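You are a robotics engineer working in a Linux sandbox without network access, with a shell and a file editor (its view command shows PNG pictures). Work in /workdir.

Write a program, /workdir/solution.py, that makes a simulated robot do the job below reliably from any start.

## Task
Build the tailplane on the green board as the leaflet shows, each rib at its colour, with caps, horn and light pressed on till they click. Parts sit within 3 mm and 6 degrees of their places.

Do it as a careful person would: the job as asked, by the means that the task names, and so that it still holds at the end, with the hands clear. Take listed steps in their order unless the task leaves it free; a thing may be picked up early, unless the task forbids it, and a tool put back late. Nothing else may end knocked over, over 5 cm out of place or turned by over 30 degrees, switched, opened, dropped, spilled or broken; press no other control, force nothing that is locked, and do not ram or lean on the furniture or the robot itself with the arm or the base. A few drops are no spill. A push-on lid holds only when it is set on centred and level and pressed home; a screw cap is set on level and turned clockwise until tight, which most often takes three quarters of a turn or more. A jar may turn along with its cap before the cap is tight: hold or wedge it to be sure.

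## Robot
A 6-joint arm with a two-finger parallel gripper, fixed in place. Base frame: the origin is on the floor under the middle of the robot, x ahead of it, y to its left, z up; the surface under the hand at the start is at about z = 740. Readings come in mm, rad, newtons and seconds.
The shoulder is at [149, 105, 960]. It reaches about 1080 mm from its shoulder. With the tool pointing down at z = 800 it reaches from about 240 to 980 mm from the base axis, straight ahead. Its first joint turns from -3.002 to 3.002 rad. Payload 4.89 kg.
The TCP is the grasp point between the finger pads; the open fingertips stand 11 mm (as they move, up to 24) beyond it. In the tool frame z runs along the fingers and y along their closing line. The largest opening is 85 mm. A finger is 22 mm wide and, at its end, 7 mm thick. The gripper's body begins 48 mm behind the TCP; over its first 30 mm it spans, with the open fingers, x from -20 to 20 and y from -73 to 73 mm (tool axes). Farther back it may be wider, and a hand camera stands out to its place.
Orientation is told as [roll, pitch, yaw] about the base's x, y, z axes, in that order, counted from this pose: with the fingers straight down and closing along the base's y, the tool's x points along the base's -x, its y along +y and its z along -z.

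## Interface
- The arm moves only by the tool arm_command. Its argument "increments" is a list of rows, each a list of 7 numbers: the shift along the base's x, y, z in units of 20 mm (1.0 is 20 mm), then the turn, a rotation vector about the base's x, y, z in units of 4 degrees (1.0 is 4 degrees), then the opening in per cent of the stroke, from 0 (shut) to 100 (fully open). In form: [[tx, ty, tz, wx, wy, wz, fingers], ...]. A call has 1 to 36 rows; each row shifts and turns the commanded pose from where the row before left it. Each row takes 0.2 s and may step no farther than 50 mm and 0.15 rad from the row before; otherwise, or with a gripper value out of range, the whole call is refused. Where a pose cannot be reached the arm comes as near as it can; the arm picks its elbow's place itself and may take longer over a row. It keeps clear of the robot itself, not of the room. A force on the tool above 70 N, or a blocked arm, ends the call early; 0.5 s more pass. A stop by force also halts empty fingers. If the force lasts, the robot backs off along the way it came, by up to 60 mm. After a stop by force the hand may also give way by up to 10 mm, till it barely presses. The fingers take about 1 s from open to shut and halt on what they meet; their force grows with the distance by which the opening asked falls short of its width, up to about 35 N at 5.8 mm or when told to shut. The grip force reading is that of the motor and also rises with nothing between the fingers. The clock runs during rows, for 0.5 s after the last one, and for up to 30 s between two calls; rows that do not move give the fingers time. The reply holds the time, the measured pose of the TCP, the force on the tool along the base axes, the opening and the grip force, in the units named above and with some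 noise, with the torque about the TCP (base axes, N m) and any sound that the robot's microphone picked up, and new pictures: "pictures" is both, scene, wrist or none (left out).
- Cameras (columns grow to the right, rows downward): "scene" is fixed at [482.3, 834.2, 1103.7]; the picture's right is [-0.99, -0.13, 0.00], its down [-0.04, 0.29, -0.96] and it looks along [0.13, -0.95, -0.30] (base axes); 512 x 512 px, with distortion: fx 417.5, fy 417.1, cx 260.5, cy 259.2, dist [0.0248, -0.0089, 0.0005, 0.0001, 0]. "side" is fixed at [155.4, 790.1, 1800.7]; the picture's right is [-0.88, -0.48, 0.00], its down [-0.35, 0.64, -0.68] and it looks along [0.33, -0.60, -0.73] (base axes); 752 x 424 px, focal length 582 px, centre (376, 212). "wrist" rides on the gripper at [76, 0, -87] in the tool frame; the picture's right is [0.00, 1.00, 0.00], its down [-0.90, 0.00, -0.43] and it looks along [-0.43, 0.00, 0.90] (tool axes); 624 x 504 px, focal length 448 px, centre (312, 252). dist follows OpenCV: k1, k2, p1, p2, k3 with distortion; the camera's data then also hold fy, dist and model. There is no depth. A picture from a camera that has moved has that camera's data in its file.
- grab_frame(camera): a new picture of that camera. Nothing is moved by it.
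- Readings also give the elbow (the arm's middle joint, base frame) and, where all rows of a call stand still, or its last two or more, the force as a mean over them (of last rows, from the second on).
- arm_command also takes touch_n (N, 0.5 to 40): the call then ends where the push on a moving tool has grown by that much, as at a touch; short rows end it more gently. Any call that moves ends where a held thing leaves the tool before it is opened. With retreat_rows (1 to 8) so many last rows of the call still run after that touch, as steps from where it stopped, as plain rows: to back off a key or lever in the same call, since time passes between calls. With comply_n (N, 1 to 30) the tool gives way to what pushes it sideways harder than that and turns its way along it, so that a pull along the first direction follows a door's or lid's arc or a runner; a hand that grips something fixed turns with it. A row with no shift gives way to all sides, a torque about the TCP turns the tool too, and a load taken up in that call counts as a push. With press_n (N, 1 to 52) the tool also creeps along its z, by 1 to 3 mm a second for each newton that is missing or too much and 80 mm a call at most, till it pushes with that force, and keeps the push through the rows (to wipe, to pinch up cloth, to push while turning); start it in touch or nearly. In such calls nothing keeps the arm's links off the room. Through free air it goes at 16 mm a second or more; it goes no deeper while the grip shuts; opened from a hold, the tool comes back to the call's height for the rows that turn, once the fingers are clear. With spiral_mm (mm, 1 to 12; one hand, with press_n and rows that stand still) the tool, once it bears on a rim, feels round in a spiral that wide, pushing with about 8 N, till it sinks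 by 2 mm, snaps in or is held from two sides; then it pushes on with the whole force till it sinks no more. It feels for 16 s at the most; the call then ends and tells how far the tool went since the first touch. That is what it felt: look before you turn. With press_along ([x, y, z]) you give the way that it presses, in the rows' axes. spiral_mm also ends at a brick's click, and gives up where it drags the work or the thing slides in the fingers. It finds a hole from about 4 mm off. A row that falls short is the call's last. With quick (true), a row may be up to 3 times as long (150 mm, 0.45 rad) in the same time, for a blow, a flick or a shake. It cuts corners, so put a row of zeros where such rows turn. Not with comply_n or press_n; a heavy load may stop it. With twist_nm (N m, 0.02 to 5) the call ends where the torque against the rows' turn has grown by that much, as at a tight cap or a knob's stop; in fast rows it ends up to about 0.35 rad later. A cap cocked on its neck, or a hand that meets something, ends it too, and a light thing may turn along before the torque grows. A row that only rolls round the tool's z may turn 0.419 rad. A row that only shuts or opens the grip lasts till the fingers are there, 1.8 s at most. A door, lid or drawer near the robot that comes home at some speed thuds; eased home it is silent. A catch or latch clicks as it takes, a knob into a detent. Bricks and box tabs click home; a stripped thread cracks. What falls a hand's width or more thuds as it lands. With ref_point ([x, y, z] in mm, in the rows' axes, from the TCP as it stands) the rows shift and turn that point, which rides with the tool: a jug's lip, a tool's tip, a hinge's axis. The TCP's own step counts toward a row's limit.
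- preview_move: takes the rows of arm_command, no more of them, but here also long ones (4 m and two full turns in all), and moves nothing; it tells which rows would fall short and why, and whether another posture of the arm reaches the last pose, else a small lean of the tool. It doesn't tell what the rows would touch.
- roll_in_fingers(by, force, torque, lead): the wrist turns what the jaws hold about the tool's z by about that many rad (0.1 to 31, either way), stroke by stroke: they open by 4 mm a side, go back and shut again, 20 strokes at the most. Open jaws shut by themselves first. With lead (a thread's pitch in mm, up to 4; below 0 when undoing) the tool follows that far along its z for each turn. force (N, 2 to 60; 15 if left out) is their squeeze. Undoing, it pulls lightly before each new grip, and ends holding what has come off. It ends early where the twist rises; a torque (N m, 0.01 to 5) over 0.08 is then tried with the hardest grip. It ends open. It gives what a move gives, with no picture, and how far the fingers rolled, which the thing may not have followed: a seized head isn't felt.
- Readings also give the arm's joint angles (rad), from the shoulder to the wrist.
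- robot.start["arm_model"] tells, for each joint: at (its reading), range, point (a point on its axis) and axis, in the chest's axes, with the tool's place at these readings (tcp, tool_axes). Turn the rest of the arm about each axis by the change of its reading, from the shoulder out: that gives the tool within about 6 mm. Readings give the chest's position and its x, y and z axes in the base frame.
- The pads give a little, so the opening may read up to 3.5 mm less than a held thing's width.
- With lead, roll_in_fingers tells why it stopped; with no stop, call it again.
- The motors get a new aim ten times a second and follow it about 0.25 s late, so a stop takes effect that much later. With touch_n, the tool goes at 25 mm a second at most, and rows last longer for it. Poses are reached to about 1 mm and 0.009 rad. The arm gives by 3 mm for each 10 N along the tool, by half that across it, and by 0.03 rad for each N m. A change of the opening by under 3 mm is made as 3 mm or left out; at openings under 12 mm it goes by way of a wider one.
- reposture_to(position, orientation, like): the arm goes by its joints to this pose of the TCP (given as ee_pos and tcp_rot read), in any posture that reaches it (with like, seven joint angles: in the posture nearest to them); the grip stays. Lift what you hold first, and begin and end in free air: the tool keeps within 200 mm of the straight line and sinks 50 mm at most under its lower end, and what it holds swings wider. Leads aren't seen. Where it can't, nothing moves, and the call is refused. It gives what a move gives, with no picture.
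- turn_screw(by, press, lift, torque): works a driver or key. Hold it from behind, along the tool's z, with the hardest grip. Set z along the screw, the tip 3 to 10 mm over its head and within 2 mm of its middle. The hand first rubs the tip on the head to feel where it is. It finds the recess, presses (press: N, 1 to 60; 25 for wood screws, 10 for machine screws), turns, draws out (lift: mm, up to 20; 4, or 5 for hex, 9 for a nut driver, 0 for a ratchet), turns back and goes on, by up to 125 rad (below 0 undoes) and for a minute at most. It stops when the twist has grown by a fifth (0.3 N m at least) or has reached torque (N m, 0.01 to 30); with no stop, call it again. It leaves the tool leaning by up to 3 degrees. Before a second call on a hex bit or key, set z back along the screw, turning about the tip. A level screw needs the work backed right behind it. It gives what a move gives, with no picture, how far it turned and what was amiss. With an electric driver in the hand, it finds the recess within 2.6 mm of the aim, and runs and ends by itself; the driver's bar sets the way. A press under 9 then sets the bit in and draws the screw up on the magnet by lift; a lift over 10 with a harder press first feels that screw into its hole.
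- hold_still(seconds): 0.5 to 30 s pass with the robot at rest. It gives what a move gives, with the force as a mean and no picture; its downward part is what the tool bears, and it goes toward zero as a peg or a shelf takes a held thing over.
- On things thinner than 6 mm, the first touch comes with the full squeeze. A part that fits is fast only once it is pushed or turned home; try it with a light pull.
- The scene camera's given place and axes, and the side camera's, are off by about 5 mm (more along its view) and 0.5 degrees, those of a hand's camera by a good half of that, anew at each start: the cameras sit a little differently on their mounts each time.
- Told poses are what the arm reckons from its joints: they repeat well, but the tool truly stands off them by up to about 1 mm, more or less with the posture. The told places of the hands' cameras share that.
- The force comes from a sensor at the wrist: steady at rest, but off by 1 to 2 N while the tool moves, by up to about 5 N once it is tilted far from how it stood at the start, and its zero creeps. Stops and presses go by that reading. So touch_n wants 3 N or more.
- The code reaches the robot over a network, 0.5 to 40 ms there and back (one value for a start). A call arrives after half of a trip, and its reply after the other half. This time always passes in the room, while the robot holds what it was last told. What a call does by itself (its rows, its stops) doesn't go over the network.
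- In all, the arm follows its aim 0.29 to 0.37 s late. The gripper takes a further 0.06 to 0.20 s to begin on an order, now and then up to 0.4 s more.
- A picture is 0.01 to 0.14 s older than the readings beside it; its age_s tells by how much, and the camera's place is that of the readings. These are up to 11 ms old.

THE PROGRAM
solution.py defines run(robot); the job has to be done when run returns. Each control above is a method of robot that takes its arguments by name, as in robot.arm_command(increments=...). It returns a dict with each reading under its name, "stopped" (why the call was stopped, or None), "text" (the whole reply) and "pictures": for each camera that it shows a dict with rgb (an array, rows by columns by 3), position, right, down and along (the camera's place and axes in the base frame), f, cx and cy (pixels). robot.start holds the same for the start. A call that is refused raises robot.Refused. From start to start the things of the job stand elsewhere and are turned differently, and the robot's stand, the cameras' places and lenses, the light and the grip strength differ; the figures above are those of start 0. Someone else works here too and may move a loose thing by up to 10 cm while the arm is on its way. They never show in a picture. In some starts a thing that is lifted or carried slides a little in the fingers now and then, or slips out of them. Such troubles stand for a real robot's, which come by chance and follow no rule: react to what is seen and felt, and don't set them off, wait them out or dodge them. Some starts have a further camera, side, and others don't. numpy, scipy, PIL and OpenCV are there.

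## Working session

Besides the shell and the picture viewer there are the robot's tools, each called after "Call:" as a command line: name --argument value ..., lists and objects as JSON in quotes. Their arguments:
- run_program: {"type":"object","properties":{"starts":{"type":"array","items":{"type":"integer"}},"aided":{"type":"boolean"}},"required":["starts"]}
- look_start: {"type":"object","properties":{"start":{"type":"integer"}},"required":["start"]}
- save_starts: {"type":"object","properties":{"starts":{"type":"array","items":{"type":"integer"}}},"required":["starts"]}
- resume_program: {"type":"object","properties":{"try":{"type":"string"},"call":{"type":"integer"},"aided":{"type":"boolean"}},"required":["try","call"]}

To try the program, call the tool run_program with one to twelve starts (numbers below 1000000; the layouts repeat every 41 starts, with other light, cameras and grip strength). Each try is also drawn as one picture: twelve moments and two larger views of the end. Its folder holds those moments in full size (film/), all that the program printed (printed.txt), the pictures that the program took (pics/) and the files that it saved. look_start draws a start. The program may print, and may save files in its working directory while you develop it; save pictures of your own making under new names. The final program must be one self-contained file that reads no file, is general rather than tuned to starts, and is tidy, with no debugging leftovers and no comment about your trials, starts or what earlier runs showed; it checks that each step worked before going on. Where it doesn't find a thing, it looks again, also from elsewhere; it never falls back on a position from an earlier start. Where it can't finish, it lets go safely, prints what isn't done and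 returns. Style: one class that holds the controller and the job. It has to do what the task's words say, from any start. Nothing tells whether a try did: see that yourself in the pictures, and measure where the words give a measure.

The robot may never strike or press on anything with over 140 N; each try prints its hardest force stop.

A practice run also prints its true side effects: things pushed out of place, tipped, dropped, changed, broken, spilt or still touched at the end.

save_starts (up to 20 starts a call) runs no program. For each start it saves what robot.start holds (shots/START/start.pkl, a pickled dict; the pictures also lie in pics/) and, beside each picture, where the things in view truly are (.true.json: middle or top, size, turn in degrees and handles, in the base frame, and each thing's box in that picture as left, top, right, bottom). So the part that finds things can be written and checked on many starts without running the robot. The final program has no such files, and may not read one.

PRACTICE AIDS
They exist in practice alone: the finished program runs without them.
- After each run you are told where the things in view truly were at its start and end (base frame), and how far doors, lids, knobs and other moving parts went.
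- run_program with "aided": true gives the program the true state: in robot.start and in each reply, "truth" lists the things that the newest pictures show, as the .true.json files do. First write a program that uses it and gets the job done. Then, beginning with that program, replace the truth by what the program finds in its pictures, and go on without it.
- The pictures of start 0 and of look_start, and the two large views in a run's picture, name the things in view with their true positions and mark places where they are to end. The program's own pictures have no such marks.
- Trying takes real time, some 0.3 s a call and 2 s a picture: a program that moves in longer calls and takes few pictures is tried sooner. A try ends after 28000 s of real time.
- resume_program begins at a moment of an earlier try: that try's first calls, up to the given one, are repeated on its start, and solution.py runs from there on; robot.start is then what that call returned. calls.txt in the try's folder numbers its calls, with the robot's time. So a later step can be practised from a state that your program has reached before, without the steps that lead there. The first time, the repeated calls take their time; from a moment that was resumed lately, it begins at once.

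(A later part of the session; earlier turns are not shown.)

```bash
cd /workdir/runs && cat > ../dev/lg.sh <<'E'
#!/bin/bash
# lg.sh tag from [lines]: a short view of a log
awk "/$2/,0" /workdir/runs/$1*/log.txt | grep -v -E "offset|  check |follow:| put:| take:" | sed -E 's/\+- \[[^]]*\]//; s/stopped in row [0-9]+: //; s/ +/ /g; s/\[ /[/g; s/ T \[[^]]*\]//; s/\{.touch_n.: ([0-9]+)\}/t\1/; s/ [0-9.]+s$//' | cut -c1-${4:-150} | head -${3:-60}
E
chmod +x ../dev/lg.sh; ../dev/lg.sh 017_start3 '== main' 75; echo; ../dev/lg.sh 017_start5 '== red' 110
```

```text
== main spar (after #29, t=48)
 plan cost 0.7 w 9 open 23 tip [0. 0. 13.] lean 0 0 goal [0. 35. 0. 0. 0. 0.]
 #31 confirm sup 0.40 col 1.00 [-0.4 1. 0.1 -0. -0. -0.1]
 #36 took w 8.8
 FORCED DROP main spar 0.26 [1.2 -179.5 94.4]
 find_again main spar [1.2 -179.5 94.4]
 #46 locate main spar 0.55 [1. -210. 6.] up [0.0, -0.0, 1.0] yaw -0
 #55 locate main spar 0.62 [2. -210. 7.] up [0.0, -0.02, 1.0] yaw 0
== main spar (after #55, t=150)
 plan cost 0.8 w 9 open 23 tip [0. 0. 13.] lean 1 0 goal [0. 35. 0. 0. 0. 0.]
 #58 confirm sup 0.37 col 1.00 [-0.8 0.2 0. -0. -0. -0.1]
 #63 took w 8.8
 #65 gauge sup 0.44 col 1.00 [0.5 -0.3 0.1 0. 0.1 -0.1] w 8.8
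 #68 t9 tcp [0.1 35. 38.9] F [-0. -0.5 3.7] w 8.8 
 lower drop 0 short 0.0 off [0.1 -0.4 0. -0. 0. 0.3]
== hinge spar (after #70, t=191)
 plan cost 0.8 w 9 open 23 tip [0. 0. 13.] lean 0 0 goal [0. -35. 0. 0. 0. 0.]
 #72 confirm sup 0.52 col 1.00 [-0.4 0.1 0. -0. -0. 0.1]
 #77 took w 8.8
 FORCED DROP hinge spar 0.53 [0.7 -100.8 94.1]
 find_again hinge spar [0.7 -100.8 94.1]
 #87 locate hinge spar 0.76 [-2. -139. 0.] up [0.0, 0.8, 0.6] yaw -0
== hinge spar (after #87, t=223)
 !! #87 next_carry: there is no way to grip the hinge spar
 #87 drag hinge spar
 #88 {} tcp [-2.8 -137. 59.8] F [0.2 0.2 -0.2] w 0.0 
 #89 t4 tcp [-1.5 -136.2 33.4] F [0.3 0.5 0.3] w 0.0 touch 
 #90 t14 tcp [19.7 -138.9 35.3] F [-4.9 4.8 6.4] w 0.0 
 #91 {} tcp [21.7 -140.9 104.5] F [-0. -0.1 -0.5] w 0.0 
 find_again hinge spar [-1.5 -138.6 0.2]
 #100 locate hinge spar 0.73 [7. -138. 1.] up [-0.0, -0.78, 0.63] yaw 180
== hinge spar (after #100, t=277)
 !! #100 next_carry: there is no way to grip the hinge spar
 #100 drag hinge spar
 #101 {} tcp [4.2 -136. 59.8] F [0.2 0.2 0.2] w 0.0 
 #102 t4 tcp [4.2 -135.7 35.4] F [0.6 0.3 0.2] w 0.0 touch 
 #103 t14 tcp [-15.8 -148.9 34. ] F [0.8 0.1 -0.1] w 0.0 
 #104 {} tcp [-15.8 -149.2 104.5] F [0.3 0.1 -0.6] w 0.0 
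 find_again hinge spar [7.3 -138. 0.9]
 #112 locate hinge spar 0.78 [7. -136. -7.] up [0.0, 1.0, 0.0] yaw -0
== hinge spar (after #112, t=330)
 !! #112 next_carry: there is no way to grip the hinge spar
 #112 drag hinge spar
 #113 {} tcp [6.5 -133.9 46.4] F [0.3 0.2 0.3] w 0.0 
 #114 t4 tcp [6.7 -134.1 21.2] F [0.1 -0.3 0.5] w 0.0 touch 
 #115 t14 tcp [26.5 -147.6 21.1] F [-1.8 1.2 3. ] w 0.0 
 #116 {} tcp [26.6 -147.1 104.5] F [0.3 0.2 -0.6] w 0.0 
 find_again hinge spar [6.6 -136.5 -7.4]
 #125 locate hinge spar 0.79 [9. -137. -7.] up [0.0, 1.0, 0.0] yaw -0
== hinge spar (after #125, t=373)
 !! #125 next_carry: there is no way to grip the hinge spar
 #125 drag hinge spar
 #126 {} tcp [11.3 -140.9 46.5] F [0.5 0.3 0. ] w 0.0 
 #127 t4 tcp [11.7 -140.7 21.4] F [0.2 -0.1 1. ] w 0.0 touch 
 #128 t14 tcp [30.9 -153.8 21.5] F [-2.2 1.9 4.9] w 0.0 
 #129 {} tcp [31.6 -154.4 104.1] F [0.3 0.3 -0.3] w 0.0 
 find_again hinge spar [9.3 -137. -7.3]
 #137 locate hinge spar 0.80 [12. -137. -7.] up [0.0, 1.0, 0.0] yaw 0
== hinge spar (after #137, t=414)
 !! #137 next_carry: there is no way to grip the hinge spar
 #137 drag hinge spar
 #138 {} tcp [9.7 -141.8 45.7] F [0.1 -0. 0.3] w 0.0 
 #139 t4 tcp [10.1 -141.5 21.2] F [0.3 -0.1 0.7] w 0.0 touch 
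 #140 t14 tcp [-9. -154.2 21.1] F [3.5 1.6 4.5] w 0.0 
 #141 {} tcp [-9.8 -155. 104.3] F [-0.1 0.2 -0.1] w 0.0 
 find_again hinge spar [12.3 -136.8 -7.4]
 #149 locate hinge spar 0.77 [12. -137. -7.] up [0.0, 1.0, 0.0] yaw 0
== hinge spar (after #149, t=457)
 !! #149 next_carry: there is no way to grip the hinge spar
 #149 drag hinge spar
 #150 {} tcp [15.3 -129.7 45.6] F [0.5 0.5 0.5] w 0.0 
 #151 t4 tcp [15.3 -129.8 21.2] F [0.2 -0. 0.3] w 0.0 touch 
 #152 t14 tcp [19.7 -151.9 21. ] F [-0.7 3.5 5. ] w 0.0 
 #153 {} tcp [19.7 -152.8 104.1] F [0.1 0.1 -0.4] w 0.0 
 find_again hinge spar [11.6 -137.1 -7.3]

== red rib (after #106, t=247)
 plan cost 0.2 w 6 open 20 tip [8. 0. 19.] lean 0 0 goal [-127.5 0. 6. 0. 0. 90. ]
 #108 confirm sup 0.82 col 1.00 [0.2 0.1 0.1 -0. -0. -0. ]
 #114 took w 6.0
 FORCED DROP red rib 0.68 [-186.1 -1.3 97.1]
 find_again red rib [-186.1 -1.3 97.1]
 #124 locate red rib 0.84 [-239. -35. 14.] up [0.14, -0.73, 0.67] yaw 105
== red rib (after #124, t=287)
 plan cost 25.5 w 34 open 43 tip [18. 1.5 17. ] lean 22 10 skew goal [58. -229.4 -8.9 -69.3 -69.3 69.3]
 #126 confirm sup 0.77 col 1.00 [-0.2 0.3 0.1 0. 0. -0.1]
 find_again red rib [-239.2 -34.4 13.9]
 #140 locate red rib 0.74 [-232. -33. 14.] up [0.14, 0.73, 0.67] yaw 108
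== red rib (after #140, t=341)
 plan cost 17.0 w 34 open 66 tip [23. -3. 17.] lean 26 0 skew goal [-58. -229.4 -8.9 69.3 69.3 69.3]
 #142 confirm sup 0.71 col 1.00 [-0.5 -0.2 0.1 -0. -0. -0.1]
 find_again red rib [-232.3 -33.3 14.2]
 #156 locate red rib 0.66 [-217. -32. 5.] up [-0.0, 0.0, 1.0] yaw 90
== red rib (after #156, t=396)
 plan cost 0.2 w 6 open 20 tip [8. 0. 19.] lean 0 0 goal [-127.5 0. 6. 0. 0. 90. ]
 #158 confirm sup 0.73 col 1.00 [-0.1 0.1 0. -0. -0. -0.2]
 #163 took w 6.0
 #165 gauge sup 0.89 col 1.00 [-0.2 -0.1 -0.3 0. 0.1 -0. ] w 6.0
 #168 t9 tcp [-127.8 7.8 49.6] F [0.5 0.4 3.5] w 6.0 
 lower drop 0 short -0.0 off [-0.5 0.3 -0. 0.1 0.1 0.1]
== yellow rib (after #170, t=432)
 plan cost 0.2 w 6 open 20 tip [8. 0. 19.] lean 0 0 goal [-76.5 0. 6. 0. 0. 90. ]
 #172 confirm sup 0.75 col 1.00 [-0.2 0.2 0.1 -0. -0. 0.1]
 #177 took w 6.0
 #179 gauge sup 0.87 col 1.00 [0.3 0.1 -0.2 0. 0.1 -0. ] w 6.0
 #182 t9 tcp [-76.9 7.9 49.7] F [-0.5 -1.7 5.5] w 6.0 
 lower drop 0 short 0.5 off [-0.3 -0.1 0.5 0. -0.2 -0.1]
== green rib (after #184, t=454)
 plan cost 0.3 w 6 open 20 tip [8. 0. 19.] lean 0 0 goal [-25.5 0. 6. 0. 0. 90. ]
 #186 confirm sup 0.76 col 1.00 [-0.1 0.1 0.1 0. -0. 0. ]
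 #192 took w 6.0
 FORCED DROP green rib 0.66 [-164.9 -0.7 97.1]
 find_again green rib [-164.9 -0.7 97.1]
 #202 locate green rib 0.70 [-204. -17. 4.] up [-0.05, 0.98, 0.19] yaw 101
== green rib (after #202, t=492)
 plan cost 11.4 w 34 open 43 tip [13. 0. 17.] lean 11 0 goal [-58. -224.2 -8.9 69.3 69.3 69.3]
 #204 confirm sup 0.61 col 1.00 [-0.2 -0.7 0.1 -0. -0. 0.3]
 #208 {} tcp [-206.6 -25. 30. ] F [-0.4 -0.4 1.3] w 0.0 the held thing left the tool; the commanded pose is now the measured one 
 find_again green rib [-204. -17.8 3.7]
 #218 locate green rib 0.72 [-203. -17. 4.] up [-0.04, 0.98, 0.21] yaw 101
== green rib (after #218, t=543)
 plan cost 12.2 w 34 open 48 tip [18. 0. 17.] lean 12 0 goal [-58. -224.2 -8.9 69.3 69.3 69.3]
 #220 confirm sup 0.58 col 1.00 [0.1 -0.2 0. -0. -0. 1. ]
 find_again green rib [-203. -16.8 3.8]
 #236 locate green rib 0.65 [-204. -17. 4.] up [-0.05, 0.98, 0.22] yaw 103
== green rib (after #236, t=595)
 plan cost 10.0 w 34 open 43 tip [13. 0. 17.] lean 13 0 goal [-58. -224.2 -8.9 69.3 69.3 69.3]
 #238 confirm sup 0.62 col 1.00 [0.3 -0.4 0.1 0. 0. 0.1]
 find_again green rib [-203.7 -16.9 3.9]
 #252 locate green rib 0.71 [-204. -16. 4.] up [-0.04, 0.98, 0.21] yaw 103
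== green rib (after #252, t=646)
 plan cost 11.1 w 34 open 48 tip [13. 0. 17.] lean 13 0 goal [-58. -224.2 -8.9 69.3 69.3 69.3]
 #254 confirm sup 0.60 col 1.00 [0. -0.6 0.1 0. 0. 0.8]
 #259 took w 34.1
 #261 gauge sup 0.77 col 1.00 [-0.8 0.2 0. 0.1 0.5 -0.3] w 34.1
 #266 t9 tcp [-40.9 -211.3 15.2] F [-0.6 -1.3 6.3] w 34.1 
 lower drop 0 short 0.7 off [-0.2 0.8 0.8 0.1 0.2 0.3]
 #268 stand_up green rib
 #269 {} tcp [-62.8 -215.4 35.1] F [-0.5 0. 0.8] w 85.2 
 #270 {} tcp [-62.1 -216.7 21.1] F [-0.2 0.3 0.3] w 85.2 
 #271 t7 tcp [-62.1 -216.9 1. ] F [-0.3 -0.3 0.4] w 85.2 
 #272 t7 tcp [-88.8 -216.3 1.6] F [1.5 -0. 0.2] w 85.2 touch 
 #273 {} tcp [-116.6 -216.5 38.1] F [-0.3 0.2 0. ] w 85.2 
 #274 {} tcp [-116.6 -216.5 105. ] F [-0. -0.1 -0.1] w 85.2 
 find_again green rib [-41. -203. -8.9]
 #282 locate green rib 0.73 [-62. -203. -9.] up [-0.0, 1.0, -0.0] yaw 88
== green rib (after #282, t=724)
 plan cost 10.5 w 34 open 48 tip [-17. -1.5 17. ] lean 0 0 goal [-58. -224.2 -8.9 69.3 69.3 69.3]
 #284 confirm sup 0.73 col 1.00 [0.1 -0.4 0.1 0. 0. 0.4]
 #289 took w 34.1
 #291 gauge sup 0.81 col 1.00 [-0.3 0.3 -0.2 -0. 0.2 0. ] w 34.1
 #296 t9 tcp [-40.6 -240.9 14.3] F [-0.3 0.1 0.2] w 34.1 
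 lower drop 1 short 0.5 off [0.1 0.6 1.5 -0.1 -0.1 -0.1]
 #298 stand_up green rib
 #299 {} tcp [-62.7 -216. 35.8] F [0.2 0.1 0.5] w 85.2 
 #300 {} tcp [-62.7 -216. 20.8] F [-0. -0.3 0.4] w 85.2 
 #301 t7 tcp [-62.7 -216. 1.3] F [-0.1 -0.1 0.7] w 85.2 
 #302 t7 tcp [-88.8 -215.9 1.5] F [1.2 -0.4 0. ] w 85.2 touch 
 #303 {} tcp [-117. -215.7 37.7] F [0. 0.3 -0.3] w 85.2 
 #304 {} tcp [-116.8 -215.8 105.1] F [-0.1 -0.1 -0.4] w 85.2 
 find_again green rib [-41. -203. -8.9]
 #312 locate green rib 0.74 [-62. -203. -9.] up [-0.0, 1.0, -0.0] yaw 88
== green rib (after #312, t=791)
 plan cost 9.1 w 34 open 48 tip [-17. 0. 17.] lean 0 0 goal [-58. -224.2 -8.9 69.3 69.3 69.3]
 #314 confirm sup 0.76 col 1.00 [0.2 -0.3 0.1 0. 0. 0.2]
 #319 took w 34.1
 #321 gauge sup 0.83 col 1.00 [0. 0.3 -0.1 -0.1 0.1 0.1] w 34.1
 #325 t9 tcp [-40.6 -241.7 15.1] F [-0. -0.1 0.2] w 34.1 
 lower drop 1 short 0.4 off [0.1 -0.5 1.4 0.1 -0.1 0.2]
 #327 stand_up green rib
 #328 {} tcp [-62. -215.8 36.3] F [-0.1 -0.1 0.8] w 85.2 
 #329 {} tcp [-62.5 -216.6 20.9] F [0.1 -0. 0.9] w 85.2 
 #330 t7 tcp [-62.8 -216.5 1. ] F [0.1 -0.1 1.1] w 85.2 
 #331 t7 tcp [-88.7 -216.6 1.2] F [1.5 -0.5 0.3] w 85.2 touch 
 #332 {} tcp [-116.5 -217.2 37.7] F [0.2 0.1 -0.3] w 85.2 
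 #333 {} tcp [-116.7 -216.9 105.7] F [0.2 0.3 -0.6] w 85.2 
 find_again green rib [-41. -203. -8.9]
 #341 locate green rib 0.73 [-60. -204. -9.] up [-0.0, 1.0, -0.0] yaw 87
== green rib (after #341, t=857)
 plan cost 9.1 w 34 open 48 tip [-17. 0. 17.] lean 0 0 goal [-58. -224.2 -8.9 69.3 69.3 69.3]
 #343 confirm sup 0.68 col 1.00 [-0.2 -0. 0. 0. 0. 0.6]
GAVE UP green rib
== blue rib (after #350, t=880)
 plan cost 0.3 w 6 open 20 tip [8. 0. 19.] lean 0 0 goal [25.5 0. 6. 0. 0. 90. ]
 #352 confirm sup 0.78 col 1.00 [0.1 -0.2 0. 0. -0. 0.1]
 #359 took w 6.0
```

```bash
cd /workdir && ls -la . src dev && wc -l src/*.py && cat mk.sh && cat src/a_head.py src/b_shapes.py
```

```text
.:
total 156
drwxr-xr-x  9 agent agent   4096 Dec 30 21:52 .
drwxr-xr-x 22 root  root    4096 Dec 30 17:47 ..
drwxr-xr-x  2 agent agent   4096 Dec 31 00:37 __pycache__
drwxr-xr-x  2 agent agent   4096 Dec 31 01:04 dev
-rwxr-xr-x  1 agent agent    197 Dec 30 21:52 mk.sh
drwxr-xr-x  2 agent agent   4096 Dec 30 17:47 pics
drwxr-xr-x 27 agent agent   4096 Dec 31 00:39 runs
drwxr-xr-x 30 agent agent   4096 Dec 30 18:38 shots
-rw-r--r--  1 agent agent 117425 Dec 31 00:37 solution.py
drwxr-xr-x  2 agent agent   4096 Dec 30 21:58 src
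drwxr-xr-x  3 agent agent   4096 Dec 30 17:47 start0

dev:
total 212
drwxr-xr-x 2 agent agent 4096 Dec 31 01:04 .
drwxr-xr-x 9 agent agent 4096 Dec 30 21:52 ..
-rw-r--r-- 1 agent agent 2809 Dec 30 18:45 base.py
-rw-r--r-- 1 agent agent 2113 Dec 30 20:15 cal0.py
-rw-r--r-- 1 agent agent 6071 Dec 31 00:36 dbg.py
-rw-r--r-- 1 agent agent 3482 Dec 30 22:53 det0.pkl
-rw-r--r-- 1 agent agent 3482 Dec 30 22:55 det1.pkl
-rw-r--r-- 1 agent agent 3482 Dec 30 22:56 det8.pkl
-rw-r--r-- 1 agent agent  503 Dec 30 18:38 e1.py
-rw-r--r-- 1 agent agent 1446 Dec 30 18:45 e2.py
-rw-r--r-- 1 agent agent 1417 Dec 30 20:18 e3.py
-rw-r--r-- 1 agent agent 1369 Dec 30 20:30 e4.py
-rw-r--r-- 1 agent agent  924 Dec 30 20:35 e5.py
-rw-r--r-- 1 agent agent  685 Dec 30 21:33 e6.py
-rw-r--r-- 1 agent agent  954 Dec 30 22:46 e7.py
-rw-r--r-- 1 agent agent 1699 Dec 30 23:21 e8.py
-rw-r--r-- 1 agent agent 2087 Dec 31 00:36 e9.py
-rw-r--r-- 1 agent agent  438 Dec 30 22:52 ed.py
-rw-r--r-- 1 agent agent  806 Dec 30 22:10 fits.py
-rw-r--r-- 1 agent agent  176 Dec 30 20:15 h0.npy
-rw-r--r-- 1 agent agent 2572 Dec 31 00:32 hunt_015_start10.pkl
-rw-r--r-- 1 agent agent 1330 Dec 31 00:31 hunt_015_start4.pkl
-rw-r--r-- 1 agent agent 2712 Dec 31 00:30 hunt_015_start9.pkl
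-rw-r--r-- 1 agent agent  296 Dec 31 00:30 hunt_016_start0.pkl
-rw-r--r-- 1 agent agent  293 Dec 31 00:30 hunt_016_start2.pkl
-rwxr-xr-x 1 agent agent  333 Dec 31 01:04 lg.sh
-rw-r--r-- 1 agent agent 1598 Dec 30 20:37 lib.py
-rw-r--r-- 1 agent agent 1161 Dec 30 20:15 meas.py
-rw-r--r-- 1 agent agent   54 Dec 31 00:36 p.py
-rw-r--r-- 1 agent agent  812 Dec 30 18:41 rect.py
-rw-r--r-- 1 agent agent 1530 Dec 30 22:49 rp.py
-rw-r--r-- 1 agent agent 1273 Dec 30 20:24 t1.py
-rw-r--r-- 1 agent agent  939 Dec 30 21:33 t10.py
-rw-r--r-- 1 agent agent 1460 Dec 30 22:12 t11.py
-rw-r--r-- 1 agent agent  725 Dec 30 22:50 t12.py
-rw-r--r-- 1 agent agent  489 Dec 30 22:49 t13.py
-rw-r--r-- 1 agent agent  515 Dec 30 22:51 t14.py
-rw-r--r-- 1 agent agent  197 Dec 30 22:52 t15.py
-rw-r--r-- 1 agent agent  566 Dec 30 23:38 t16.py
-rw-r--r-- 1 agent agent 1320 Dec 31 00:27 t17.py
-rw-r--r-- 1 agent agent  726 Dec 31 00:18 t18.py
-rw-r--r-- 1 agent agent 1507 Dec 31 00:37 t19.py
-rw-r--r-- 1 agent agent  469 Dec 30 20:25 t2.py
-rw-r--r-- 1 agent agent  603 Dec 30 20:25 t3.py
-rw-r--r-- 1 agent agent 1051 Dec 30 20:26 t4.py
-rw-r--r-- 1 agent agent 3195 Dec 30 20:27 t5.py
-rw-r--r-- 1 agent agent  548 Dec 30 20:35 t6.py
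-rw-r--r-- 1 agent agent 1453 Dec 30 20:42 t7.py
-rw-r--r-- 1 agent agent  999 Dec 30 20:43 t8.py
-rw-r--r-- 1 agent agent 1650 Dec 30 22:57 t9.py
-rw-r--r-- 1 agent agent 1829 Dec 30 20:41 tp.py
-rw-r--r-- 1 agent agent 1508 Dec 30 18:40 truth.py

src:
total 124
drwxr-xr-x 2 agent agent  4096 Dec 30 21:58 .
drwxr-xr-x 9 agent agent  4096 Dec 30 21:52 ..
-rw-r--r-- 1 agent agent  2757 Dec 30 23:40 a_head.py
-rw-r--r-- 1 agent agent 11823 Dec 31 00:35 b_shapes.py
-rw-r--r-- 1 agent agent 15958 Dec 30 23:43 c_vision.py
-rw-r--r-- 1 agent agent  5954 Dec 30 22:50 d_arm.py
-rw-r--r-- 1 agent agent 11003 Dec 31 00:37 e_parts.py
-rw-r--r-- 1 agent agent 17373 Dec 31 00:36 f_find.py
-rw-r--r-- 1 agent agent 11980 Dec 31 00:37 g_plan.py
-rw-r--r-- 1 agent agent 32365 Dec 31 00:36 h_builder.py
    95 src/a_head.py
   250 src/b_shapes.py
   302 src/c_vision.py
   132 src/d_arm.py
   202 src/e_parts.py
   315 src/f_find.py
   218 src/g_plan.py
   637 src/h_builder.py
  2151 total
#!/bin/bash
# mk.sh [extra dev files]: assembles solution.py
cd /workdir && cat src/*.py "$@" > solution.py && python -m py_compile solution.py && python -m pyflakes solution.py 2>/dev/null | head
"""Builds the tailplane on the green board, in the order of the leaflet.

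Every part is a small solid model.  The models are matched to the pictures of the wrist camera
to find the parts, to measure how they sit in the fingers and to check that they are in place.
Lengths are in mm and poses are 4 x 4 matrices in the robot's base frame.  The jig frame has its
origin on the board between the dots: x runs from root to tip, y towards the nose, z up.
"""
import contextlib
import functools
import itertools
import re
from dataclasses import dataclass

import cv2
import numpy as np
from scipy.ndimage import gaussian_filter
from scipy.optimize import least_squares
from scipy.sparse.csgraph import dijkstra
from scipy.spatial import ConvexHull, KDTree
from scipy.spatial.transform import Rotation

X, Y, Z = np.eye(3)


# ---------------------------------------------------------------- poses

def turn(axis, degrees):
    return Rotation.from_rotvec(np.radians(degrees) * np.asarray(axis, float)).as_matrix()


def pose(xyz=(0, 0, 0), yaw=0.0, rot=None):
    out = np.eye(4)
    out[:3, :3] = turn(Z, yaw) if rot is None else rot
    out[:3, 3] = xyz
    return out


def inv(t):
    return pose(-t[:3, :3].T @ t[:3, 3], rot=t[:3, :3].T)


def apply(t, points):
    return np.asarray(points, float) @ t[:3, :3].T + t[:3, 3]


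def shifted(t, by):
    return pose(t[:3, 3] + by, rot=t[:3, :3])


def twist(x):
    """The pose for a shift x[:3] and a rotation vector x[3:] in degrees."""
    return pose(x[:3], rot=turn(x[3:6], 1.0))


def untwist(t):
    return np.r_[t[:3, 3], np.degrees(Rotation.from_matrix(t[:3, :3]).as_rotvec())]


def difference(start, goal):
    """The shift and the turn, both along the outer axes, that lead from one pose to another."""
    return untwist(pose(goal[:3, 3] - start[:3, 3], rot=goal[:3, :3] @ start[:3, :3].T))


def moved(start, change):
    return pose(start[:3, 3] + change[:3], rot=turn(change[3:], 1.0) @ start[:3, :3])


def nearest_on(path, t):
    """The pose on a path that is most like t."""
    scale = np.array([1, 1, 1, 3, 3, 3]) ** 2
    poses = []
    for start, goal in zip(path, path[1:]):
        change = difference(start, goal)
        share = (difference(start, t) * scale) @ change / (change * scale @ change + 1e-9)
        poses.append(moved(start, change * np.clip(share, 0, 1)))
    return min(poses, key=lambda p: difference(p, t) ** 2 @ scale)


def unit(v):
    return v / (np.linalg.norm(v, axis=-1, keepdims=True) + 1e-12)


def heading(v):
    return np.degrees(np.arctan2(v[1], v[0]))


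def wrap(degrees):
    return (degrees + 180.0) % 360.0 - 180.0


def lean(t):
    """The angle between a tool's z and straight down."""
    return np.degrees(np.arccos(np.clip(-t[2, 2], -1, 1)))


# ---------------------------------------------------------------- solid models

# Typical sRGB colour of each material, where the bench top is a neutral grey.
PAINT = {
    "bench": (150, 150, 150), "board": (92, 120, 101), "wood": (200, 165, 115),
    "brown": (145, 85, 62), "orange": (190, 125, 78), "red": (200, 60, 58),
    "yellow": (215, 178, 50), "green": (55, 145, 70), "blue": (50, 90, 180),
    "black": (42, 42, 44), "white": (235, 235, 232), "steel": (130, 130, 130),
    "hole": (60, 55, 45), "ink": (90, 90, 92),
}
MATERIALS = list(PAINT)


class Shape:
    """Flat faces, with points along their edges for matching and on them for clearances."""

    def __init__(self, spacing=2.5):
        self.spacing = spacing
        self.faces = []
        self._edges = []

    def loft(self, rings, material, smooth=False):
        """A solid through rings of equally many corners."""
        rings = np.asarray(rings, float)
        count, n = rings.shape[:2]
        corners = rings.reshape(-1, 3)
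        loops = [list(range(n))[::-1], list(range((count - 1) * n, count * n))]
        loops += [[k * n + i, k * n + (i + 1) % n, (k + 1) * n + (i + 1) % n, (k + 1) * n + i]
                  for k in range(count - 1) for i in range(n)]
        areas = [np.cross(corners[f], np.roll(corners[f], -1, 0)).sum(0) for f in loops]
        outward = np.sign(sum(a @ corners[f[0]] for a, f in zip(areas, loops)))
        sides = {}
        for loop, area in zip(loops, areas):
            normal = unit(area * outward)
            self.faces.append((corners[loop], normal, MATERIALS.index(material)))
            for pair in zip(loop, loop[1:] + loop[:1]):
                sides.setdefault(tuple(sorted(pair)), []).append(normal)
        for (a, b), (n1, n2) in sides.items():
            self._edges.append((corners[a], corners[b], n1, n2, not smooth and n1 @ n2 < 0.9))
        return self

    def prism(self, outline, axis, low, high, material):
        """An outline in the two other axes, drawn out along an axis."""
        outline = np.asarray(outline, float)
        return self.loft([np.insert(outline, axis, at, axis=1) for at in (low, high)], material)

    def box(self, xs, ys, zs, material):
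        outline = [(xs[0], ys[0]), (xs[1], ys[0]), (xs[1], ys[1]), (xs[0], ys[1])]
        return self.prism(outline, 2, *zs, material)

    def lathe(self, profile, material, centre=(0, 0), axis=2):
        """A round solid; the profile lists (radius, height)."""
        rings = [np.insert(circle(centre, radius), axis, at, axis=1) for radius, at in profile]
        return self.loft(rings, material, smooth=True)

    def mark(self, outline, axis, at, side, material):
        """A patch of colour on a face that looks along an axis."""
        corners = np.insert(np.asarray(outline, float), axis, at + 0.05 * side, axis=1)
        normal = np.eye(3)[axis] * side
        self.faces.append((corners, normal, MATERIALS.index(material)))
        self._edges += [(a, b, normal, normal, True)
                        for a, b in zip(corners, np.roll(corners, -1, 0))]
        return self

    def done(self):
        rows = []
        for a, b, n1, n2, sharp in self._edges:
            length = np.linalg.norm(b - a)
            count = max(1, int(length / (0.8 * self.spacing)))
            rows += [np.r_[a + (b - a) * (i + 0.5) / count, unit(b - a), n1, n2, length / count, sharp]
                     for i in range(count)]
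        rows = np.array(rows)
        self.points, self.tangents, self.side1, self.side2 = np.split(rows[:, :12], 4, axis=1)
        self.lengths, self.sharp = rows[:, 12], rows[:, 13] > 0
        self.corners = np.vstack([f[0] for f in self.faces])
        self.starts = np.cumsum([0] + [len(f[0]) for f in self.faces])
        self.normals = np.array([f[1] for f in self.faces])
        self.low, self.high = self.corners.min(0), self.corners.max(0)
        self.middle, self.length = (self.low + self.high) / 2, np.linalg.norm(self.high - self.low)
        skin = np.vstack([self.corners, self.points] + [self._cover(*f[:2]) for f in self.faces])
        cells = np.round(skin / (0.7 * self.spacing)).astype(int)
        self.skin = skin[np.unique(cells, axis=0, return_index=True)[1]]
        return self

    def distance(self, one, other):
        """How far the corners lie apart in two poses, at most."""
        return np.linalg.norm(apply(one, self.corners) - apply(other, self.corners), axis=1).max()

    def _cover(self, corners, normal):
        along = unit(corners[1] - corners[0])
        axes = np.array([along, np.cross(normal, along)])
        flat = (corners - corners[0]) @ axes.T / self.spacing
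        low = flat.min(0)
        grid = np.zeros(np.ceil(flat.max(0) - low).astype(int)[::-1] + 1, np.uint8)
        cv2.fillPoly(grid, [np.round((flat - low) * 16).astype(np.int32)], 1, shift=4)
        inner = cv2.erode(grid, np.ones((3, 3)), borderValue=0)
        return corners[0] + (np.argwhere(inner)[:, ::-1] + low) * self.spacing @ axes


def circle(centre, radius, sides=24):
    angles = (np.arange(sides) + 0.5) * 2 * np.pi / sides
    return np.asarray(centre) + radius * np.c_[np.cos(angles), np.sin(angles)]


def oblong(xs, ys):
    return [(xs[0], ys[0]), (xs[1], ys[0]), (xs[1], ys[1]), (xs[0], ys[1])]


def notch(centre, width, mouth, floor):
    """The corners of a chamfered notch, from left to right."""
    half, chamfer = width / 2, mouth + 3 * np.sign(floor - mouth)
    left = [(centre - half - 2, mouth), (centre - half, chamfer), (centre - half, floor)]
    return left + [(2 * centre - x, z) for x, z in left[::-1]]


BENCH_X, BENCH_Y, BENCH_Z = (-470.0, 700.0), (-262.0, 440.0), -12.0
SPAR_Y = 35.0
RIB_X = [-127.5 + 51 * i for i in range(6)]
RIB_COLOURS = ["red", "yellow", "green", "blue", "black", "white"]
RIB_NOSE = [97.3 - 5.2 * i for i in range(6)]
BLOCK_X, HINGE_X, HINGE_Y = 151.0, 102.0, -85.0
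LAMP_PIN = (7.8, -27.0)
SOCKET = (-51.0, -2.0)
UNDERSIDE = [(-56, 0)] + notch(-SPAR_Y, 9.8, 0, 11) + notch(SPAR_Y, 9.8, 0, 11)


def spar_shape(material, hinged):
    cuts = [(x, 6.8, 17) for x in RIB_X] + [(s * BLOCK_X, 20.8, 17) for s in (-1, 1)]
    cuts += [(s * HINGE_X, 18.8, 18) for s in (-1, 1) if hinged]
    top = [p for x, width, floor in sorted(cuts) for p in notch(x, width, 28, floor)]
    outline = [(-170, 0), (-170, 28)] + top + [(170, 28), (170, 0)]
    return Shape().prism(outline, 1, -4.5, 4.5, material).done()


def rib_shape(nose, colour):
    colour = colour.replace("black", "ink")
    top = [(-56, 28)] + notch(-SPAR_Y, 10.8, 34, 24) + notch(SPAR_Y, 10.8, 34, 24)
    top += [(nose + dx, z) for dx, z in ((-9, 24), (-6.5, 20), (-6.5, 8), (6.5, 8), (6.5, 14),
                                         (8.5, 17), (11.5, 17), (11.5, 6), (5.5, 0))]
    shape = Shape().prism(UNDERSIDE + top[::-1], 1, -3, 3, "wood")
    shape.mark(oblong((-11, 11), (-3, 3)), 2, 34, 1, colour)
    for side in (-1, 1):
        shape.mark(oblong((-11, 11), (6, 34)), 1, 3 * side, side, colour)
    return shape.done()


def block_shape(nose):
    top = [(nose - 6, 0), (nose, 8), (nose, 17), (nose - 9, 26), (50, 34), (-42, 34), (-56, 28)]
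    return Shape().prism(UNDERSIDE + top, 1, -10, 10, "wood")


def tip_shape():
    fairing = [(-56, -21), (-50, -30), (-32, -38), (-8, -41), (22, -40), (52, -35), (68, -28),
               (75.5, -21)]
    shape = block_shape(80.6).prism(fairing, 2, 0, 30, "red")
    shape.box((-54.5, 65.5), (-21, -10), (24, 30), "red")
    return shape.lathe([(3.5, 30), (3.5, 38), (2.2, 40)], "steel", LAMP_PIN).done()


def bracket_shape():
    outline = [(-65, 0)] + notch(0, 9.8, 0, 8)
    outline += [(11, 0), (11, 18), (-18, 18), (-21, 15), (-21, 6), (-65, 6)]
    shape = Shape().prism(outline, 1, -9, 9, "white")
    return shape.lathe([(3.5, 6), (3.5, 25), (2, 28)], "white", (HINGE_Y + SPAR_Y, 0)).done()


def elevator_shape():
    outline = [(-150, 23), (150, 23), (150, 8.5), (147, -5.5), (135, -16.5), (110, -22), (-150, -30)]
    shape = Shape().prism(outline, 2, 0, 12, "yellow")
    holes = [circle((s * HINGE_X, 0), 4.3) for s in (-1, 1)]
    holes.append(np.array(oblong((-5.4, 5.4), (-7.9, 7.9))) + SOCKET)
    for hole in holes:
        shape.mark(hole, 2, 12, 1, "hole").mark(hole, 2, 0, -1, "hole")
    return shape.done()


def dome_shape(radius, height, crown, material):
    arc = np.radians([0, 22, 45, 67, 84])
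    profile = [(radius * np.cos(a), height - crown + crown * np.sin(a)) for a in arc]
    return Shape(1.5).lathe([(radius, 0)] + profile, material).mark(circle((0, 0), 3.8), 2, 0, -1, "hole").done()


def horn_shape():
    shape = Shape(1.5).box((-7.3, 7.3), (-4.8, 4.8), (-9.4, 0), "red")
    shape.box((-11.9, 11.9), (-8.8, 8.8), (0, 3.7), "red")
    return shape.prism([(-11.3, 3.7), (11.3, 3.7), (5, 30.5), (-5, 30.5)], 1, -3, 3, "red").done()


def board_shape():
    shape = Shape().box((-205, 205), (-115, 119), (BENCH_Z, 0), "wood")
    shape.mark(oblong((-205, 205), (-115, 119)), 2, 0, 1, "board")
    for x, colour in zip(RIB_X, RIB_COLOURS):
        shape.mark(circle((x, 0), 7.4), 2, 0.05, 1, colour)
    for sx in (-1, 1):
        shape.box((sx * HINGE_X - 15, sx * HINGE_X + 15), (-102, -66), (0, 10), "wood")
        for y in (-SPAR_Y, SPAR_Y):
            stop = [(sx * x, z) for x, z in ((170.4, 0), (182, 0), (182, 6), (172.4, 6), (170.4, 3))]
            shape.prism(stop, 1, y - 12, y + 12, "wood")
            for sy in (-1, 1):
                cleat = [(y + sy * d, z) for d, z in ((4.9, 0), (12, 0), (12, 14), (6.9, 14), (4.9, 11))]
                shape.prism(cleat, 0, sx * 51 - 11, sx * 51 + 11, "wood")
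    return shape.done()


RACK_X, RACK_Y, RACK_Z = [-243.0 - 37 * i for i in range(6)], -155.0, BENCH_Z + 4
STAND_Y = (-210.0, -166.0)
CRADLE = (331.0, -15.0)
HOLDER = (352.0, -210.0, 3.0)


def holders_shape():
    """The rib rack, the spar stands, the rod's cradles and the horn's holder."""
    shape = Shape()

    def comb(ends, slots, width, height):
        cuts = [p for c in sorted(slots) for p in ((c - width / 2, height), (c - width / 2, 4),
                                                   (c + width / 2, 4), (c + width / 2, height))]
        outline = [(ends[0], 0), (ends[0], height)] + cuts + [(ends[1], height), (ends[1], 0)]
        return np.array(outline) + (0, BENCH_Z)

    for y in (-19, 19, 53):
        shape.prism(comb((-444, -227), RACK_X, 7, 13), 1, RACK_Y + y - 5, RACK_Y + y + 5, "wood")
    for x in (-90, 90):
        shape.prism(comb((-226, -150), STAND_Y, 10, 13), 0, x - 10, x + 10, "wood")
    for y in (-91, 91):
        shape.prism(comb((CRADLE[0] - 13, CRADLE[0] + 13), CRADLE[:1], 13, 9), 1,
                    CRADLE[1] + y - 8, CRADLE[1] + y + 8, "wood")
    x, y, z = HOLDER
    shape.box((x - 22, x + 22), (y - 15, y + 15), (BENCH_Z, z), "wood")
    return shape.mark(oblong((x - 5.7, x + 5.7), (y - 8.2, y + 8.2)), 2, z, 1, "hole").done()


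def leaflet_shape():
    """A card that leans back on a folded foot; the origin is the middle of its lower edge."""
    shape = Shape(6).prism([(0, 0), (137, 263), (138, 262.5), (1, 0)], 0, -210, 210, "white")
    return shape.prism([(20, 0), (110, 190), (190, 0)], 0, -80, 80, "white").done()


def room_shape():
    """Room to keep out of: the tool chest and what stands on the next bench."""
    shape = Shape(12).box((510, 950), (-1000, -355), (0, 228), "red")
    shape.box((570, 950), (-1000, -540), (228, 300), "red")
    shape.box((-552, -502), (-215, -15), (BENCH_Z, 60), "wood")
    shape.box((-538, -516), (-105, -30), (60, 165), "wood")
    shape.box((-548, -502), (70, 130), (BENCH_Z, 105), "white")
    shape.box((-545, -507), (8, 48), (BENCH_Z, 45), "red")
    shape.box((-800, -570), (-230, 80), (BENCH_Z, 50), "wood")
    return shape.prism([(195, BENCH_Z), (335, 260), (400, BENCH_Z)], 0, -900, -485, "white").done()
```

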